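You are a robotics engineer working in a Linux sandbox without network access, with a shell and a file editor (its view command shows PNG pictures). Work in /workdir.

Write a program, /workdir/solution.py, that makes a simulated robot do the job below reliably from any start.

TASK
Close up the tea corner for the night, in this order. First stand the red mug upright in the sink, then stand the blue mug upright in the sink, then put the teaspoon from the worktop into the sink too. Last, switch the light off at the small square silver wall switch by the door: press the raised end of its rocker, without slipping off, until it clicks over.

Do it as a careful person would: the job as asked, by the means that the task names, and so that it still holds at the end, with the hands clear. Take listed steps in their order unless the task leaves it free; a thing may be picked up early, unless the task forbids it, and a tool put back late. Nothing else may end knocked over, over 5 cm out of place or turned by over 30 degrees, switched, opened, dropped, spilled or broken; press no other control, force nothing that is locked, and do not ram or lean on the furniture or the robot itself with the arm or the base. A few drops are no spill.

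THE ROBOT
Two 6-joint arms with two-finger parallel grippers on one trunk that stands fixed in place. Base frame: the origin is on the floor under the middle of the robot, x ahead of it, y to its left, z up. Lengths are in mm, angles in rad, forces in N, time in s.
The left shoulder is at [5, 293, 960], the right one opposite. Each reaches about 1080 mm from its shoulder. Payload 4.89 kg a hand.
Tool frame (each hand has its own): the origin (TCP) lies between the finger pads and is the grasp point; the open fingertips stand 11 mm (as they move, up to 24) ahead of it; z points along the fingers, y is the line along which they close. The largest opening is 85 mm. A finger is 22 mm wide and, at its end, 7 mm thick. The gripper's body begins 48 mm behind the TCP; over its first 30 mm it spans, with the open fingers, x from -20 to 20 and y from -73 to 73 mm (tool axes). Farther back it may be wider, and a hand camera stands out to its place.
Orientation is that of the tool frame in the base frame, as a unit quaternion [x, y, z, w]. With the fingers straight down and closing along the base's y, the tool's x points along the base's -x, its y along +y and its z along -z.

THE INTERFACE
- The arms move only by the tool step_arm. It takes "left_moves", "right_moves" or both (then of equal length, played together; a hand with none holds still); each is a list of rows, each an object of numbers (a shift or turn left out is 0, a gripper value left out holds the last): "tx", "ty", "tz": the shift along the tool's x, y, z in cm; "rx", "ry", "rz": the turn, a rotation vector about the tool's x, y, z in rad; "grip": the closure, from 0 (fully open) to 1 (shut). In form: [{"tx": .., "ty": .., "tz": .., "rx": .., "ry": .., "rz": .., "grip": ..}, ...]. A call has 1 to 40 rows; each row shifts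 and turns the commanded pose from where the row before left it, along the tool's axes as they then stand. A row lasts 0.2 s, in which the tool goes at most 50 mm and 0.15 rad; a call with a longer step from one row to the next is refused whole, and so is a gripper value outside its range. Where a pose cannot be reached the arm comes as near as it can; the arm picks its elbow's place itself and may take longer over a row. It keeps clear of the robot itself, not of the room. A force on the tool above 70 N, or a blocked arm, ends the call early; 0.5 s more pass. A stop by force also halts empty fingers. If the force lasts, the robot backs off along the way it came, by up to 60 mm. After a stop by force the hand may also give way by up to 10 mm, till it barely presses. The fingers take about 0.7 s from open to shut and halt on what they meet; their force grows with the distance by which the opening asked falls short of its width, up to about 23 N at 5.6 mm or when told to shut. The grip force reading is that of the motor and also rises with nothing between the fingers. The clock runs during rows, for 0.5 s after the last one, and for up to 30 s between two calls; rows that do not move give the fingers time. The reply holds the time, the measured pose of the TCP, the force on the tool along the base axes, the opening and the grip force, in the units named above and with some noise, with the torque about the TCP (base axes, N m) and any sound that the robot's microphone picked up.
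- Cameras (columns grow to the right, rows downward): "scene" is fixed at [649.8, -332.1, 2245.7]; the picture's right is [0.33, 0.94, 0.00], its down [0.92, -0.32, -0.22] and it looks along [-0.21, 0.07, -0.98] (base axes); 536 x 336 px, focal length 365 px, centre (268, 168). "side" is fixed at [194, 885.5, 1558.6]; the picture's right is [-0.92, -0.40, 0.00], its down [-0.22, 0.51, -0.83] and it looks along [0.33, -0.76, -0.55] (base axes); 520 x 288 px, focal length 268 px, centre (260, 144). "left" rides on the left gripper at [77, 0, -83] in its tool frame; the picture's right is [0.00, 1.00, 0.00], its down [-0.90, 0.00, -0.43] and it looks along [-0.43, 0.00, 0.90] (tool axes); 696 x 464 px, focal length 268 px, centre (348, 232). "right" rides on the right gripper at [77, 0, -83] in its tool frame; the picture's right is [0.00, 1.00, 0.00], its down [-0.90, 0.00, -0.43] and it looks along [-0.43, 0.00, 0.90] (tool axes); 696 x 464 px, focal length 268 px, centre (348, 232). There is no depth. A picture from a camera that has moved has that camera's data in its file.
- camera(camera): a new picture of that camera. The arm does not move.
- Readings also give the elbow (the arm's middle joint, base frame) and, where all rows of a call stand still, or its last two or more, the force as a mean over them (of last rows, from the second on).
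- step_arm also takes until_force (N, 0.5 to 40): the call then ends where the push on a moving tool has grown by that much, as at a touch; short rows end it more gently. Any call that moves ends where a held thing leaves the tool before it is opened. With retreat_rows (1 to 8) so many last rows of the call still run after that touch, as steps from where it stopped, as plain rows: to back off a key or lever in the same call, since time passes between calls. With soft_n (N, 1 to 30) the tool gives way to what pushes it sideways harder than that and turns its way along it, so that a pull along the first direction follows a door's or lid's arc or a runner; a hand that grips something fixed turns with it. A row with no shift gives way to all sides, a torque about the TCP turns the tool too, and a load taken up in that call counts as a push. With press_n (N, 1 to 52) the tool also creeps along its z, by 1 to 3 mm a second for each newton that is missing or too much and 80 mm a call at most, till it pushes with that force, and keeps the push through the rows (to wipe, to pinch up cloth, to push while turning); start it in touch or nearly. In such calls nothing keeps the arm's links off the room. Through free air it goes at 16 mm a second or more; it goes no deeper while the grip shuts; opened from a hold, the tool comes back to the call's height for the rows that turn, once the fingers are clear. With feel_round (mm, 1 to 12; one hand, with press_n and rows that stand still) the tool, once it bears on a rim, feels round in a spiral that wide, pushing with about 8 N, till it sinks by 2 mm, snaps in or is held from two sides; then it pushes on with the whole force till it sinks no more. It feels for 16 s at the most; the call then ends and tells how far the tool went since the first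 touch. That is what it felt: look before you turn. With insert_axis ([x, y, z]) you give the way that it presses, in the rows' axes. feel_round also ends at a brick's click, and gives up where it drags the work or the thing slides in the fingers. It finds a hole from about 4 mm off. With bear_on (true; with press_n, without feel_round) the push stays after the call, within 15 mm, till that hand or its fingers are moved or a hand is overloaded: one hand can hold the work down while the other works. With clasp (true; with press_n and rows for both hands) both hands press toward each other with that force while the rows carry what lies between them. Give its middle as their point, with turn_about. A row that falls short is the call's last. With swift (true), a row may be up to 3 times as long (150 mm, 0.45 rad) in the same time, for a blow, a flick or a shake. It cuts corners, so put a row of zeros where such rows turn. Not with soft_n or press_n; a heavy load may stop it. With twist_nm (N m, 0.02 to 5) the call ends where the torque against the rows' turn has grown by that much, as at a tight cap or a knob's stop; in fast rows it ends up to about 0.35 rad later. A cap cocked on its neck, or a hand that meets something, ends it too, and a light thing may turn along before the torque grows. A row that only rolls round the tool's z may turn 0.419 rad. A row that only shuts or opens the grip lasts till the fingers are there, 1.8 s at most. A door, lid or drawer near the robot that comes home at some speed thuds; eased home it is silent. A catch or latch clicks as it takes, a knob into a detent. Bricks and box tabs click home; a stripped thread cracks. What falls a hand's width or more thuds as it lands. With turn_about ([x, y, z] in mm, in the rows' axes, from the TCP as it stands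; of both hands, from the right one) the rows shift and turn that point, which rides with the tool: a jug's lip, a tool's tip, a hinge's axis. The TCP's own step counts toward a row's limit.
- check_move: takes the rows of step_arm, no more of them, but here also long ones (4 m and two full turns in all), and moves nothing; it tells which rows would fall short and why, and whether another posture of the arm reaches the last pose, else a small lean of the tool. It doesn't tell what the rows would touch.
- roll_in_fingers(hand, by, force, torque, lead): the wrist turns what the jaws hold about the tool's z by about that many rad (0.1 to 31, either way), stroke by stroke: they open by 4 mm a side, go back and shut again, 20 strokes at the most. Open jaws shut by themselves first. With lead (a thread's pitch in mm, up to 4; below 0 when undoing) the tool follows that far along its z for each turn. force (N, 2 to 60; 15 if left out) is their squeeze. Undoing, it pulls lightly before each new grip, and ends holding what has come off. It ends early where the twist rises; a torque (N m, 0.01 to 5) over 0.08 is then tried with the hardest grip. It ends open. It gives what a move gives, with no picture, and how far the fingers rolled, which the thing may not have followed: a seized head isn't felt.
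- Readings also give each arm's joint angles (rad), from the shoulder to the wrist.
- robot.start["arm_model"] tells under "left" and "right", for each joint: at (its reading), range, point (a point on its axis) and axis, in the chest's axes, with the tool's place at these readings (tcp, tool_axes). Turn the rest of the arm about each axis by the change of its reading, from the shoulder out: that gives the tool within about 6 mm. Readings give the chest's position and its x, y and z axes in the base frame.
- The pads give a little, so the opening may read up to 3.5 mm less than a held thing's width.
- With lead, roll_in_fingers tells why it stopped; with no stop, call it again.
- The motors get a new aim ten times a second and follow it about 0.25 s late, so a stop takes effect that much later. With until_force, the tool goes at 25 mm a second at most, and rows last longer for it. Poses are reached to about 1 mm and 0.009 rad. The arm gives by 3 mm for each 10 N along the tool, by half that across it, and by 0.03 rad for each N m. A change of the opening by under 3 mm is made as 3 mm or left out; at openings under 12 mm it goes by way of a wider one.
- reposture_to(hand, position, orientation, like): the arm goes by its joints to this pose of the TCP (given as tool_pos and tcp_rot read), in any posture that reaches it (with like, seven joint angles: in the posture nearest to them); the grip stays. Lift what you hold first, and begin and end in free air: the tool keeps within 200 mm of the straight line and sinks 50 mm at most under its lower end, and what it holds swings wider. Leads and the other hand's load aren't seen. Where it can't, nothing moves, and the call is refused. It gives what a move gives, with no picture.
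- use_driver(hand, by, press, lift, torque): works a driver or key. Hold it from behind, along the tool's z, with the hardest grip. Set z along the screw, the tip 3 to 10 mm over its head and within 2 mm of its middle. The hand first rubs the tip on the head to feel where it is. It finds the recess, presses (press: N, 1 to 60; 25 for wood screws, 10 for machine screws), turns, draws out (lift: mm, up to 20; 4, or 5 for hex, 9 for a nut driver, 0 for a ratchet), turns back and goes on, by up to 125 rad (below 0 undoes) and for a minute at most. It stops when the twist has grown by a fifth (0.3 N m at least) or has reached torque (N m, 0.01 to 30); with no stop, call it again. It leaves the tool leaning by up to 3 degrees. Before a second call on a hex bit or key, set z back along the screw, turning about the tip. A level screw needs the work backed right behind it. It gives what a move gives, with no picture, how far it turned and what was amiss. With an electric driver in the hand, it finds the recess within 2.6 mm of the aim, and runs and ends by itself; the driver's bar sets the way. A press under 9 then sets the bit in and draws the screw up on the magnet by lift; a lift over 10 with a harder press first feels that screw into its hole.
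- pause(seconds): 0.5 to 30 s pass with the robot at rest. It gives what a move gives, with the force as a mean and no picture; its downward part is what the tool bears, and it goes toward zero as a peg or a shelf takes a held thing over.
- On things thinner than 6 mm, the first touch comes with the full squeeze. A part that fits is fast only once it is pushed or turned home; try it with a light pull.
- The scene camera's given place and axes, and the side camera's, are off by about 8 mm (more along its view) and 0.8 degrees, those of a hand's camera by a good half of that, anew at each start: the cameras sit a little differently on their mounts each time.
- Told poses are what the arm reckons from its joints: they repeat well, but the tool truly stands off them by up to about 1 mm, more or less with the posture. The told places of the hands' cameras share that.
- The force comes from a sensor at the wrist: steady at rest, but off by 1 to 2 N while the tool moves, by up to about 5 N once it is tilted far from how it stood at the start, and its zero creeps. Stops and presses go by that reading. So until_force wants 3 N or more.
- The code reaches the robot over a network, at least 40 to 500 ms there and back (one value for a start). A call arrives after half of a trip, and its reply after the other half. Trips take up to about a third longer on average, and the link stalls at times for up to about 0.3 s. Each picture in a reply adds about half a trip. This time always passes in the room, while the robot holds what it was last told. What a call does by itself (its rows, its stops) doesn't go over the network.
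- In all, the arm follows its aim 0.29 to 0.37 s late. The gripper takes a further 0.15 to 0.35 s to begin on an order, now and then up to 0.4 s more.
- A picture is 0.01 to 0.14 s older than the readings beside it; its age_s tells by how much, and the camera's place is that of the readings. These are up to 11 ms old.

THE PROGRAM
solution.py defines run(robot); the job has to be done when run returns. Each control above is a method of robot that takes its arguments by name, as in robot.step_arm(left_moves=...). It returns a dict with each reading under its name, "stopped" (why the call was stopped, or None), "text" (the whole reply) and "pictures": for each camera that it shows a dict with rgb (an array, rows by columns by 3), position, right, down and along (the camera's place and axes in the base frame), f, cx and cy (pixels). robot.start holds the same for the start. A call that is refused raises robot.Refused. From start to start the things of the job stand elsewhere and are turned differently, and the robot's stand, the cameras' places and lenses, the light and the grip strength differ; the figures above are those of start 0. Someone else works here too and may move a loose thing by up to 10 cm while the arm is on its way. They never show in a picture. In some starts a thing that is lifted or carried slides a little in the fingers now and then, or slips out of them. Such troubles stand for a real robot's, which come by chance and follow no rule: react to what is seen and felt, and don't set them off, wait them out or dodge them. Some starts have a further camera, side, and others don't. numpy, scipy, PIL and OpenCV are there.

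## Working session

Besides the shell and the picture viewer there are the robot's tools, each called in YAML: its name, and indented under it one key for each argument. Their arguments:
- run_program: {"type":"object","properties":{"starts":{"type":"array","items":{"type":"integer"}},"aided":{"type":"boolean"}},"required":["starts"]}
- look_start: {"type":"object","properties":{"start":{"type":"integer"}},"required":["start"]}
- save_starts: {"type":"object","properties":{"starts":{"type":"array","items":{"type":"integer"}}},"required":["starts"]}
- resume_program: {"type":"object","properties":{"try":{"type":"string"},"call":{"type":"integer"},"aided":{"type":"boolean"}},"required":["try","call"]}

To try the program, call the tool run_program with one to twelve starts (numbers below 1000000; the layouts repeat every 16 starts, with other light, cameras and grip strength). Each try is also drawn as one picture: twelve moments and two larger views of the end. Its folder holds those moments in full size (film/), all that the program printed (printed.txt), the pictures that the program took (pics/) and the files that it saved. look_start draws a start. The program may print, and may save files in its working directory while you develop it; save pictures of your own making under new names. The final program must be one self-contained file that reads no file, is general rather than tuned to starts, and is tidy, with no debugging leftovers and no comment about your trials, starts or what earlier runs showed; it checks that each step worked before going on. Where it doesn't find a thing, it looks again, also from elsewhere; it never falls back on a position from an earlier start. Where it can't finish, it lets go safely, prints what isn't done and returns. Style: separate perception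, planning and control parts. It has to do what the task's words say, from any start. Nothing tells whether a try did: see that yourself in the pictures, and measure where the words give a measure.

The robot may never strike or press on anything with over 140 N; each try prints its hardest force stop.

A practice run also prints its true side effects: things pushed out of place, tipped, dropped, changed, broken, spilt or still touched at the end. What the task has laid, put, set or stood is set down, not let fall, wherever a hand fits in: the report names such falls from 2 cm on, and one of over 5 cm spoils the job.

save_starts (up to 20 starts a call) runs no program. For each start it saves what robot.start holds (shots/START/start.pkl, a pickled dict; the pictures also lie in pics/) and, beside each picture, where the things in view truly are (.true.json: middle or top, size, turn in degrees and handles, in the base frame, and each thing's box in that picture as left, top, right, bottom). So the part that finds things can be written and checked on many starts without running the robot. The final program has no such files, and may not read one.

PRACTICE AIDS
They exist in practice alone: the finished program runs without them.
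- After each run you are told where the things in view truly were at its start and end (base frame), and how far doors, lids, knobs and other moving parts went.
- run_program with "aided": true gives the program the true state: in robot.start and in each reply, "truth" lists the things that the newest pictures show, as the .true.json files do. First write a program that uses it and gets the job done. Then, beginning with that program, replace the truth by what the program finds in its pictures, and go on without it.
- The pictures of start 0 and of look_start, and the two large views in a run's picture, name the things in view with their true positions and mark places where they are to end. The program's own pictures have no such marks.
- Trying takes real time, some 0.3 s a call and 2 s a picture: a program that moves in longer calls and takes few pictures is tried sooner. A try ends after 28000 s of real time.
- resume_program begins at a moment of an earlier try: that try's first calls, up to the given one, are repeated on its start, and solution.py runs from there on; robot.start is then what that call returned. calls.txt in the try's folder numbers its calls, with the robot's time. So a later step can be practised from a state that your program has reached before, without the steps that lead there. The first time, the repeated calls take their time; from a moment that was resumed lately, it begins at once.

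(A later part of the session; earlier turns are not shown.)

run_program:
  starts: [0,6,8,9,10,11,13,14,15,17,20,28]
  aided: true

```text
start 0: the program ran to its end; ended at 129 s after 91 calls; force stops 0; side effects: none; picture: runs/007_start0/film.png
truly, at the start (base frame, mm): mug middle [478.0, 242.0, 957.0], turned 35.0 degrees; sink bowl inside top [711.0, -105.0, 740.0], turned -90.0 degrees; mug middle [685.0, 287.0, 957.0], turned 160.0 degrees; teaspoon middle [493.0, 508.0, 917.0], turned 78.0 degrees; door light switch rocker middle [510.0, -836.0, 1243.0], turned to 7.0 degrees (shut -7.0, open 7.0)
truly, at the end (base frame, mm): mug middle [641.0, -202.0, 787.0], turned -10.0 degrees; sink bowl inside top [711.0, -105.0, 740.0], turned -90.0 degrees; mug middle [607.0, -71.0, 787.0], turned 143.0 degrees; teaspoon middle [720.0, 19.0, 747.0], turned 1.0 degrees; door light switch rocker middle [510.0, -836.0, 1243.0], turned to -7.0 degrees (shut -7.0, open 7.0)
truly, parts that move: door light switch rocker turns from -7 (shut) to 7 (open) degrees: 7 at the start, -7 to 7 on the way, -7 at the end; kettle lid turns from 0 (shut) to 82 (open) degrees: -0 at the start, -0 to -0 on the way, -0 at the end; kettle switch turns from 0 (shut) to 14 (open) degrees: 0 at the start, 0 to 0 on the way, 0 at the end; tap spout turns from 0 (shut) to 60 (open) degrees: 0 at the start, 0 to 0 on the way, 0 at the end; tap lever turns from 0 (shut) to 40 (open) degrees: 0 at the start, 0 to 0 on the way, 0 at the end; top tea counter drawer slides from 0 (shut) to 475 (open) mm: 0 at the start, 0 to 0 on the way, 0 at the end; right tea counter sink cupboard door turns from 0 (shut) to 94 (open) degrees: 0 at the start, 0 to 0 on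 the way, 0 at the end; second tea counter drawer slides from 0 (shut) to 475 (open) mm: 0 at the start, 0 to 0 on the way, 0 at the end

start 6: the program ran to its end; ended at 177 s after 90 calls; force stops 0; side effects: none; picture: runs/007_start6/film.png
truly, at the start (base frame, mm): mug middle [540.0, 177.0, 957.0], turned 169.0 degrees; sink bowl inside top [761.0, -205.0, 740.0], turned -90.0 degrees; mug middle [714.0, 174.0, 957.0], turned -175.0 degrees; teaspoon middle [553.0, 473.0, 917.0], turned -19.0 degrees; door light switch rocker middle [560.0, -936.0, 1243.0], turned to 7.0 degrees (shut -7.0, open 7.0)
truly, at the end (base frame, mm): mug middle [676.0, -284.0, 787.0], turned -169.0 degrees; sink bowl inside top [761.0, -205.0, 740.0], turned -90.0 degrees; mug middle [659.0, -169.0, 787.0], turned 146.0 degrees; teaspoon middle [770.0, -80.0, 747.0], turned -20.0 degrees; door light switch rocker middle [560.0, -936.0, 1243.0], turned to -7.0 degrees (shut -7.0, open 7.0)
truly, parts that move: door light switch rocker turns from -7 (shut) to 7 (open) degrees: 7 at the start, -7 to 7 on the way, -7 at the end; kettle lid turns from 0 (shut) to 82 (open) degrees: -0 at the start, -0 to -0 on the way, -0 at the end; kettle switch turns from 0 (shut) to 14 (open) degrees: 0 at the start, 0 to 0 on the way, 0 at the end; tap spout turns from 0 (shut) to 60 (open) degrees: 0 at the start, 0 to 0 on the way, 0 at the end; tap lever turns from 0 (shut) to 40 (open) degrees: 0 at the start, 0 to 0 on the way, 0 at the end; top tea counter drawer slides from 0 (shut) to 475 (open) mm: 0 at the start, 0 to 0 on the way, 0 at the end; second tea counter drawer slides from 0 (shut) to 475 (open) mm: 0 at the start, 0 to 0 on the way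, 0 at the end; left tea counter sink cupboard door turns from 0 (shut) to 94 (open) degrees: 0 at the start, 0 to 0 on the way, 0 at the end

start 8: the program ran to its end; ended at 148 s after 90 calls; force stops 0; side effects: none; picture: runs/007_start8/film.png
truly, at the start (base frame, mm): mug middle [468.0, 278.0, 957.0], turned -56.0 degrees; sink bowl inside top [711.0, -105.0, 740.0], turned -90.0 degrees; mug middle [715.0, 236.0, 957.0], turned 96.0 degrees; teaspoon middle [507.0, 533.0, 917.0], turned 16.0 degrees; door light switch rocker middle [510.0, -836.0, 1243.0], turned to 7.0 degrees (shut -7.0, open 7.0)
truly, at the end (base frame, mm): mug middle [613.0, -212.0, 787.0], turned -119.0 degrees; sink bowl inside top [711.0, -105.0, 740.0], turned -90.0 degrees; mug middle [607.0, -72.0, 787.0], turned 144.0 degrees; teaspoon middle [699.0, 19.0, 747.0], turned -1.0 degrees; door light switch rocker middle [510.0, -836.0, 1243.0], turned to -7.0 degrees (shut -7.0, open 7.0)
truly, parts that move: door light switch rocker turns from -7 (shut) to 7 (open) degrees: 7 at the start, -7 to 7 on the way, -7 at the end; kettle lid turns from 0 (shut) to 82 (open) degrees: -0 at the start, -0 to -0 on the way, -0 at the end; kettle switch turns from 0 (shut) to 14 (open) degrees: 0 at the start, 0 to 0 on the way, 0 at the end; tap spout turns from 0 (shut) to 60 (open) degrees: 0 at the start, 0 to 0 on the way, 0 at the end; tap lever turns from 0 (shut) to 40 (open) degrees: 0 at the start, 0 to 0 on the way, 0 at the end; top tea counter drawer slides from 0 (shut) to 475 (open) mm: 0 at the start, 0 to 0 on the way, 0 at the end; second tea counter drawer slides from 0 (shut) to 475 (open) mm: 0 at the start, 0 to 0 on the way,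 0 at the end; right tea counter sink cupboard door turns from 0 (shut) to 94 (open) degrees: 0 at the start, 0 to 0 on the way, 0 at the end

start 9: the program ran to its end; ended at 152 s after 92 calls; force stops 0; side effects: none; picture: runs/007_start9/film.png
truly, at the start (base frame, mm): mug middle [581.0, 230.0, 957.0], turned -98.0 degrees; sink bowl inside top [761.0, -155.0, 740.0], turned -90.0 degrees; mug middle [704.0, 162.0, 957.0], turned 0.0 degrees; teaspoon middle [483.0, 455.0, 917.0], turned -118.0 degrees; door light switch rocker middle [560.0, -886.0, 1243.0], turned to 7.0 degrees (shut -7.0, open 7.0)
truly, at the end (base frame, mm): mug middle [683.0, -264.0, 787.0], turned -128.0 degrees; sink bowl inside top [761.0, -155.0, 740.0], turned -90.0 degrees; mug middle [690.0, -138.0, 787.0], turned -33.0 degrees; teaspoon middle [751.0, -29.0, 747.0], turned 160.0 degrees; door light switch rocker middle [560.0, -886.0, 1243.0], turned to -7.0 degrees (shut -7.0, open 7.0)
truly, parts that move: door light switch rocker turns from -7 (shut) to 7 (open) degrees: 7 at the start, -7 to 7 on the way, -7 at the end; kettle lid turns from 0 (shut) to 82 (open) degrees: -0 at the start, -0 to -0 on the way, -0 at the end; kettle switch turns from 0 (shut) to 14 (open) degrees: 0 at the start, 0 to 0 on the way, 0 at the end; tap spout turns from 0 (shut) to 60 (open) degrees: 0 at the start, 0 to 0 on the way, 0 at the end; tap lever turns from 0 (shut) to 40 (open) degrees: 0 at the start, 0 to 0 on the way, 0 at the end; top tea counter drawer slides from 0 (shut) to 475 (open) mm: 0 at the start, 0 to 0 on the way, 0 at the end; second tea counter drawer slides from 0 (shut) to 475 (open) mm: 0 at the start, 0 to 0 on the way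, 0 at the end; left tea counter sink cupboard door turns from 0 (shut) to 94 (open) degrees: 0 at the start, 0 to 0 on the way, 0 at the end

start 10: the program ran to its end; ended at 154 s after 99 calls; force stops 0; side effects: none; picture: runs/007_start10/film.png
truly, at the start (base frame, mm): mug middle [672.0, 178.0, 957.0], turned -6.0 degrees; sink bowl inside top [811.0, -155.0, 740.0], turned -90.0 degrees; mug middle [931.0, 183.0, 957.0], turned -143.0 degrees; teaspoon middle [659.0, 290.0, 917.0], turned 1.0 degrees; door light switch rocker middle [610.0, -886.0, 1243.0], turned to 7.0 degrees (shut -7.0, open 7.0)
truly, at the end (base frame, mm): mug middle [733.0, -265.0, 787.0], turned -53.0 degrees; sink bowl inside top [811.0, -155.0, 740.0], turned -90.0 degrees; mug middle [716.0, -137.0, 787.0], turned 118.0 degrees; teaspoon middle [801.0, -30.0, 747.0], turned 0.0 degrees; door light switch rocker middle [610.0, -886.0, 1243.0], turned to -7.0 degrees (shut -7.0, open 7.0)
truly, parts that move: door light switch rocker turns from -7 (shut) to 7 (open) degrees: 7 at the start, -7 to 7 on the way, -7 at the end; kettle lid turns from 0 (shut) to 82 (open) degrees: -0 at the start, -0 to -0 on the way, -0 at the end; kettle switch turns from 0 (shut) to 14 (open) degrees: 0 at the start, 0 to 0 on the way, 0 at the end; tap spout turns from 0 (shut) to 60 (open) degrees: 0 at the start, 0 to 0 on the way, 0 at the end; tap lever turns from 0 (shut) to 40 (open) degrees: 0 at the start, 0 to 0 on the way, 0 at the end; top tea counter drawer slides from 0 (shut) to 475 (open) mm: 0 at the start, 0 to 0 on the way, 0 at the end; second tea counter drawer slides from 0 (shut) to 475 (open) mm: 0 at the start, 0 to 0 on the way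, 0 at the end; right tea counter sink cupboard door turns from 0 (shut) to 94 (open) degrees: 0 at the start, 0 to 0 on the way, 0 at the end
   MOVED spoon at spoon [659. 290. 910.] -> [738. 270. 910.] yaw 0.02 -0.02 tilt 0

start 11: the program ran to its end; ended at 144 s after 91 calls; force stops 0; side effects: none; picture: runs/007_start11/film.png
truly, at the start (base frame, mm): mug middle [649.0, 154.0, 957.0], turned -179.0 degrees; sink bowl inside top [761.0, -155.0, 740.0], turned -90.0 degrees; mug middle [825.0, 171.0, 957.0], turned 76.0 degrees; teaspoon middle [524.0, 490.0, 917.0], turned 8.0 degrees; door light switch rocker middle [560.0, -886.0, 1243.0], turned to 7.0 degrees (shut -7.0, open 7.0)
truly, at the end (base frame, mm): mug middle [683.0, -262.0, 787.0], turned -129.0 degrees; sink bowl inside top [761.0, -155.0, 740.0], turned -90.0 degrees; mug middle [688.0, -139.0, 787.0], turned -33.0 degrees; teaspoon middle [773.0, -30.0, 747.0], turned 0.0 degrees; door light switch rocker middle [560.0, -886.0, 1243.0], turned to -7.0 degrees (shut -7.0, open 7.0)
truly, parts that move: door light switch rocker turns from -7 (shut) to 7 (open) degrees: 7 at the start, -7 to 7 on the way, -7 at the end; kettle lid turns from 0 (shut) to 82 (open) degrees: -0 at the start, -0 to -0 on the way, -0 at the end; kettle switch turns from 0 (shut) to 14 (open) degrees: 0 at the start, 0 to 0 on the way, 0 at the end; tap spout turns from 0 (shut) to 60 (open) degrees: 0 at the start, 0 to 0 on the way, 0 at the end; tap lever turns from 0 (shut) to 40 (open) degrees: 0 at the start, 0 to 0 on the way, 0 at the end; top tea counter drawer slides from 0 (shut) to 475 (open) mm: 0 at the start, 0 to 0 on the way, 0 at the end; second tea counter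 drawer slides from 0 (shut) to 475 (open) mm: 0 at the start, 0 to 0 on the way, 0 at the end; left tea counter sink cupboard door turns from 0 (shut) to 94 (open) degrees: 0 at the start, 0 to 0 on the way, 0 at the end

start 13: the program ran to its end; ended at 158 s after 92 calls; force stops 0; side effects: none; picture: runs/007_start13/film.png
truly, at the start (base frame, mm): mug middle [533.0, 264.0, 957.0], turned 88.0 degrees; sink bowl inside top [761.0, -155.0, 740.0], turned -90.0 degrees; mug middle [759.0, 190.0, 957.0], turned 4.0 degrees; teaspoon middle [518.0, 395.0, 917.0], turned 173.0 degrees; door light switch rocker middle [560.0, -886.0, 1243.0], turned to 7.0 degrees (shut -7.0, open 7.0)
truly, at the end (base frame, mm): mug middle [688.0, -260.0, 787.0], turned -28.0 degrees; sink bowl inside top [761.0, -155.0, 740.0], turned -90.0 degrees; mug middle [685.0, -145.0, 787.0], turned -55.0 degrees; teaspoon middle [751.0, -30.0, 747.0], turned 160.0 degrees; door light switch rocker middle [560.0, -886.0, 1243.0], turned to -7.0 degrees (shut -7.0, open 7.0)
truly, parts that move: door light switch rocker turns from -7 (shut) to 7 (open) degrees: 7 at the start, -7 to 7 on the way, -7 at the end; kettle lid turns from 0 (shut) to 82 (open) degrees: -0 at the start, -0 to -0 on the way, -0 at the end; kettle switch turns from 0 (shut) to 14 (open) degrees: 0 at the start, 0 to 0 on the way, 0 at the end; tap spout turns from 0 (shut) to 60 (open) degrees: 0 at the start, 0 to 0 on the way, 0 at the end; tap lever turns from 0 (shut) to 40 (open) degrees: 0 at the start, 0 to 0 on the way, 0 at the end; top tea counter drawer slides from 0 (shut) to 475 (open) mm: 0 at the start, 0 to 0 on the way, 0 at the end; second tea counter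 drawer slides from 0 (shut) to 475 (open) mm: 0 at the start, 0 to 0 on the way, 0 at the end; right tea counter sink cupboard door turns from 0 (shut) to 94 (open) degrees: 0 at the start, 0 to 0 on the way, 0 at the end

start 14: the program ran to its end; ended at 170 s after 94 calls; force stops 0; side effects: none; picture: runs/007_start14/film.png
truly, at the start (base frame, mm): mug middle [552.0, 127.0, 957.0], turned 74.0 degrees; sink bowl inside top [761.0, -205.0, 740.0], turned -90.0 degrees; mug middle [751.0, 117.0, 957.0], turned 99.0 degrees; teaspoon middle [614.0, 391.0, 917.0], turned -24.0 degrees; door light switch rocker middle [560.0, -936.0, 1243.0], turned to 7.0 degrees (shut -7.0, open 7.0)
truly, at the end (base frame, mm): mug middle [668.0, -288.0, 787.0], turned -29.0 degrees; sink bowl inside top [761.0, -205.0, 740.0], turned -90.0 degrees; mug middle [710.0, -181.0, 787.0], turned -9.0 degrees; teaspoon middle [791.0, -79.0, 747.0], turned -20.0 degrees; door light switch rocker middle [560.0, -936.0, 1243.0], turned to -7.0 degrees (shut -7.0, open 7.0)
truly, parts that move: door light switch rocker turns from -7 (shut) to 7 (open) degrees: 7 at the start, -7 to 7 on the way, -7 at the end; kettle lid turns from 0 (shut) to 82 (open) degrees: -0 at the start, -0 to -0 on the way, -0 at the end; kettle switch turns from 0 (shut) to 14 (open) degrees: 0 at the start, 0 to 0 on the way, 0 at the end; tap spout turns from 0 (shut) to 60 (open) degrees: 0 at the start, 0 to 0 on the way, 0 at the end; tap lever turns from 0 (shut) to 40 (open) degrees: 0 at the start, 0 to 0 on the way, 0 at the end; top tea counter drawer slides from 0 (shut) to 475 (open) mm: 0 at the start, 0 to 0 on the way, 0 at the end; right tea counter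 sink cupboard door turns from 0 (shut) to 94 (open) degrees: 0 at the start, 0 to 0 on the way, 0 at the end; second tea counter drawer slides from 0 (shut) to 475 (open) mm: 0 at the start, 0 to 0 on the way, 0 at the end
   MOVED blue hover blue [754.   98.2 910. ] -> [811.3 159.1 910. ] yaw 1.73 1.69 tilt 0

start 15: the program ran to its end; ended at 146 s after 90 calls; force stops 0; side effects: none; picture: runs/007_start15/film.png
truly, at the start (base frame, mm): mug middle [587.0, 179.0, 957.0], turned -113.0 degrees; sink bowl inside top [761.0, -155.0, 740.0], turned -90.0 degrees; mug middle [894.0, 180.0, 957.0], turned -170.0 degrees; teaspoon middle [688.0, 247.0, 917.0], turned 89.0 degrees; door light switch rocker middle [560.0, -886.0, 1243.0], turned to 7.0 degrees (shut -7.0, open 7.0)
truly, at the end (base frame, mm): mug middle [681.0, -265.0, 787.0], turned -128.0 degrees; sink bowl inside top [761.0, -155.0, 740.0], turned -90.0 degrees; mug middle [684.0, -143.0, 787.0], turned -127.0 degrees; teaspoon middle [752.0, -30.0, 747.0], turned 179.0 degrees; door light switch rocker middle [560.0, -886.0, 1243.0], turned to -7.0 degrees (shut -7.0, open 7.0)
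truly, parts that move: door light switch rocker turns from -7 (shut) to 7 (open) degrees: 7 at the start, -7 to 7 on the way, -7 at the end; kettle lid turns from 0 (shut) to 82 (open) degrees: -0 at the start, -0 to -0 on the way, -0 at the end; kettle switch turns from 0 (shut) to 14 (open) degrees: 0 at the start, 0 to 0 on the way, 0 at the end; tap spout turns from 0 (shut) to 60 (open) degrees: 0 at the start, 0 to 0 on the way, 0 at the end; tap lever turns from 0 (shut) to 40 (open) degrees: 0 at the start, 0 to 0 on the way, 0 at the end; top tea counter drawer slides from 0 (shut) to 475 (open) mm: 0 at the start, 0 to 0 on the way, 0 at the end; second tea counter drawer slides from 0 (shut) to 475 (open) mm: 0 at the start, 0 to 0 on the way, 0 at the end; left tea counter sink cupboard door turns from 0 (shut) to 94 (open) degrees: 0 at the start, 0 to 0 on the way, 0 at the end

start 17: the program ran to its end; ended at 137 s after 90 calls; force stops 0; side effects: none; picture: runs/007_start17/film.png
truly, at the start (base frame, mm): mug middle [559.0, 218.0, 957.0], turned -147.0 degrees; sink bowl inside top [811.0, -155.0, 740.0], turned -90.0 degrees; mug middle [794.0, 159.0, 957.0], turned -95.0 degrees; teaspoon middle [657.0, 459.0, 917.0], turned 145.0 degrees; door light switch rocker middle [610.0, -886.0, 1243.0], turned to 7.0 degrees (shut -7.0, open 7.0)
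truly, at the end (base frame, mm): mug middle [729.0, -242.0, 787.0], turned -146.0 degrees; sink bowl inside top [811.0, -155.0, 740.0], turned -90.0 degrees; mug middle [710.0, -140.0, 787.0], turned -138.0 degrees; teaspoon middle [799.0, -30.0, 747.0], turned 160.0 degrees; door light switch rocker middle [610.0, -886.0, 1243.0], turned to -7.0 degrees (shut -7.0, open 7.0)
truly, parts that move: door light switch rocker turns from -7 (shut) to 7 (open) degrees: 7 at the start, -7 to 7 on the way, -7 at the end; kettle lid turns from 0 (shut) to 82 (open) degrees: -0 at the start, -0 to -0 on the way, -0 at the end; kettle switch turns from 0 (shut) to 14 (open) degrees: 0 at the start, 0 to 0 on the way, 0 at the end; tap spout turns from 0 (shut) to 60 (open) degrees: 0 at the start, 0 to 0 on the way, 0 at the end; tap lever turns from 0 (shut) to 40 (open) degrees: 0 at the start, 0 to 0 on the way, 0 at the end; top tea counter drawer slides from 0 (shut) to 475 (open) mm: 0 at the start, 0 to 0 on the way, 0 at the end; second tea counter drawer slides from 0 (shut) to 475 (open) mm: 0 at the start, 0 to 0 on the way, 0 at the end; third tea counter drawer slides from 0 (shut) to 475 (open) mm: 0 at the start, 0 to 0 on the way, 0 at the end

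start 20: the program ran to its end; ended at 153 s after 95 calls; force stops 0; side effects: none; picture: runs/007_start20/film.png
truly, at the start (base frame, mm): mug middle [517.0, 363.0, 957.0], turned 164.0 degrees; sink bowl inside top [761.0, -205.0, 740.0], turned -90.0 degrees; mug middle [879.0, 123.0, 957.0], turned 103.0 degrees; teaspoon middle [498.0, 89.0, 917.0], turned 68.0 degrees; door light switch rocker middle [560.0, -936.0, 1243.0], turned to 7.0 degrees (shut -7.0, open 7.0)
truly, at the end (base frame, mm): mug middle [672.0, -304.0, 787.0], turned 95.0 degrees; sink bowl inside top [761.0, -205.0, 740.0], turned -90.0 degrees; mug middle [688.0, -188.0, 787.0], turned -30.0 degrees; teaspoon middle [752.0, -81.0, 747.0], turned 160.0 degrees; door light switch rocker middle [560.0, -936.0, 1243.0], turned to -7.0 degrees (shut -7.0, open 7.0)
truly, parts that move: door light switch rocker turns from -7 (shut) to 7 (open) degrees: 7 at the start, -7 to 7 on the way, -7 at the end; kettle lid turns from 0 (shut) to 82 (open) degrees: -0 at the start, -0 to -0 on the way, -0 at the end; kettle switch turns from 0 (shut) to 14 (open) degrees: 0 at the start, 0 to 0 on the way, 0 at the end; tap spout turns from 0 (shut) to 60 (open) degrees: 0 at the start, 0 to 0 on the way, 0 at the end; tap lever turns from 0 (shut) to 40 (open) degrees: 0 at the start, 0 to 0 on the way, 0 at the end; top tea counter drawer slides from 0 (shut) to 475 (open) mm: 0 at the start, 0 to 0 on the way, 0 at the end; second tea counter drawer slides from 0 (shut) to 475 (open) mm: 0 at the start, 0 to 0 on the way, 0 at the end; right tea counter sink cupboard door turns from 0 (shut) to 94 (open) degrees: 0 at the start, 0 to 0 on the way, 0 at the end
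   MOVED red hover red [535.3 357.8 910. ] -> [587.  378.8 910. ] yaw 2.86 2.81 tilt 0

start 28: the program ran to its end; ended at 182 s after 95 calls; force stops 0; side effects: none; picture: runs/007_start28/film.png
truly, at the start (base frame, mm): mug middle [542.0, 128.0, 957.0], turned -55.0 degrees; sink bowl inside top [811.0, -205.0, 740.0], turned -90.0 degrees; mug middle [885.0, 173.0, 957.0], turned 164.0 degrees; teaspoon middle [646.0, 464.0, 917.0], turned 156.0 degrees; door light switch rocker middle [610.0, -936.0, 1243.0], turned to 7.0 degrees (shut -7.0, open 7.0)
truly, at the end (base frame, mm): mug middle [710.0, -294.0, 787.0], turned -137.0 degrees; sink bowl inside top [811.0, -205.0, 740.0], turned -90.0 degrees; mug middle [787.0, -114.0, 787.0], turned 149.0 degrees; teaspoon middle [700.0, -180.0, 747.0], turned -121.0 degrees; door light switch rocker middle [610.0, -936.0, 1243.0], turned to -7.0 degrees (shut -7.0, open 7.0)
truly, parts that move: door light switch rocker turns from -7 (shut) to 7 (open) degrees: 7 at the start, -7 to 7 on the way, -7 at the end; kettle lid turns from 0 (shut) to 82 (open) degrees: -0 at the start, -0 to -0 on the way, -0 at the end; kettle switch turns from 0 (shut) to 14 (open) degrees: 0 at the start, 0 to 0 on the way, 0 at the end; tap spout turns from 0 (shut) to 60 (open) degrees: 0 at the start, 0 to 0 on the way, 0 at the end; tap lever turns from 0 (shut) to 40 (open) degrees: 0 at the start, 0 to 0 on the way, 0 at the end; top tea counter drawer slides from 0 (shut) to 475 (open) mm: 0 at the start, 0 to 0 on the way, 0 at the end; second tea counter drawer slides from 0 (shut) to 475 (open) mm: 0 at the start, 0 to 0 on the way, 0 at the end; left tea counter sink cupboard door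 turns from 0 (shut) to 94 (open) degrees: 0 at the start, 0 to 0 on the way, 0 at the end
   MOVED red hover red [531.1 143.6 910. ] -> [606.8 201.4 910. ] yaw -0.96 -0.94 tilt 0
```

```bash
cd /workdir; ls; cat parts/a_head.py
```

```text
dev.py
dump.py
kin.py
mont.py
parts
pics
runs
shots
solution.py
start0
t.py
tplan.py
viz
"""Close up the tea corner: red mug, blue mug and teaspoon into the sink, then the light off.

Lengths are in mm, angles in rad, forces in N. A tool pose is (x, y, z, yaw, lean): the fingers
point straight down at lean 0 and tip towards the direction yaw as lean grows.
"""
from dataclasses import dataclass, field

import cv2
import numpy as np
from scipy.optimize import least_squares, minimize
from scipy.spatial.transform import Rotation

# ======================================================================================
# Shapes of the things (where they stand is measured in every run)
# ======================================================================================

MUG_RADIUS, MUG_HEIGHT, MUG_WALL = 39.0, 95.0, 4.5
MUG_HANDLE = np.array([(45, 80), (58, 81), (69, 72), (73, 56), (69, 39), (58, 27), (45, 22)], float)
SPOON_LENGTH, SPOON_HEIGHT = 140.0, 14.0
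KETTLE_RADIUS, KETTLE_HEIGHT, KETTLE_HANDLE_REACH = 88.0, 240.0, 135.0

# The counter's frame: origin at worktop height over the middle of the bowl, x towards the wall.
WORKTOP = (-320.0, 300.0, -372.0, 830.0)
FLANGE = (-222.0, 272.0, -268.0, 268.0)
BOWL_MOUTH = (183.0, 229.0)
BOWL_FLOOR = (173.0, 218.0)
BOWL_DEPTH = 170.0
DRAIN = (22.0, 0.0, 45.0)
TAP = [(230, 0, 0), (230, 0, 250), (200, 0, 315), (135, 0, 342), (70, 0, 315), (38, 0, 250), (37, 0, 210)]
TAP_LEVER = [(228, -66, 40), (234, -66, 155)]
SHELF_FRONT, SHELF_UNDERSIDE, BACK_WALL = 80.0, 620.0, 315.0
SHELF_BRACKETS = (-80.0, 585.0)


# ======================================================================================
# Geometry
# ======================================================================================

UP = np.array([0.0, 0.0, 1.0])


def wrap(angle):
    return (angle + np.pi) % (2 * np.pi) - np.pi


def heading(angle):
    """Level unit vector(s) in the direction of angle."""
    angle = np.asarray(angle, float)
    return np.stack([np.cos(angle), np.sin(angle), np.zeros_like(angle)], -1)


def tool_axes(pose):
    """Rotation matrix (columns: tool x, y, z) of one pose or of an array of poses."""
    pose = np.asarray(pose, float)
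    ahead, side = heading(pose[..., 3]), heading(pose[..., 3] + np.pi / 2)
    cos, sin = np.cos(pose[..., 4:5]), np.sin(pose[..., 4:5])
    return np.stack([-ahead * cos - UP * sin, side, ahead * sin - UP * cos], -1)


def make_pose(position, yaw, lean=0.0):
    return np.array([*position, yaw, lean], float)


def raised(pose, height):
    return pose + np.array([0.0, 0.0, height, 0.0, 0.0])


def tip_reach(opening):
    """How far the fingertips stand ahead of the TCP at this opening."""
    return float(np.interp(opening, (0, 25, 45, 65, 85), (24.0, 23.5, 21.5, 17.5, 11.0)))


@dataclass
class Counter:
    """The counter's frame within the base frame."""
    origin: np.ndarray
    yaw: float

    @property
    def axes(self):
        return np.stack([heading(self.yaw), heading(self.yaw + np.pi / 2), UP], -1)

    @property
    def top(self):
        return self.origin[2]

    @property
    def floor(self):
        return self.origin[2] - BOWL_DEPTH

    def to_base(self, points):
        return np.asarray(points, float) @ self.axes.T + self.origin

    def to_local(self, points):
        return (np.asarray(points, float) - self.origin) @ self.axes

    def in_bowl(self, point):
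        x, y, z = self.to_local(point)
        return abs(x) < BOWL_MOUTH[0] and abs(y) < BOWL_MOUTH[1] and z < -BOWL_DEPTH / 2


@dataclass
class Thing:
    """A loose thing: the middle of its foot, and the direction of its handle (spoon: its bowl)."""
    kind: str
    foot: np.ndarray
    yaw: float

    def outline(self):
        """Points on the thing's surface, in the base frame."""
        if self.kind == "spoon":
            along = np.linspace(-SPOON_LENGTH / 2, SPOON_LENGTH / 2, 8)[:, None] * heading(self.yaw)
            bowl = 50 * heading(self.yaw) + 15 * heading(self.yaw + np.array([-1, 1]) * np.pi / 2)
            return self.foot + np.vstack([along, bowl])
        ring = MUG_RADIUS * heading(np.linspace(0, 2 * np.pi, 12, endpoint=False))
        handle = (MUG_HANDLE[1::2, :1] + 5) * heading(self.yaw) + MUG_HANDLE[1::2, 1:] * UP
        return self.foot + np.vstack([ring, ring + MUG_HEIGHT * UP, handle])
```

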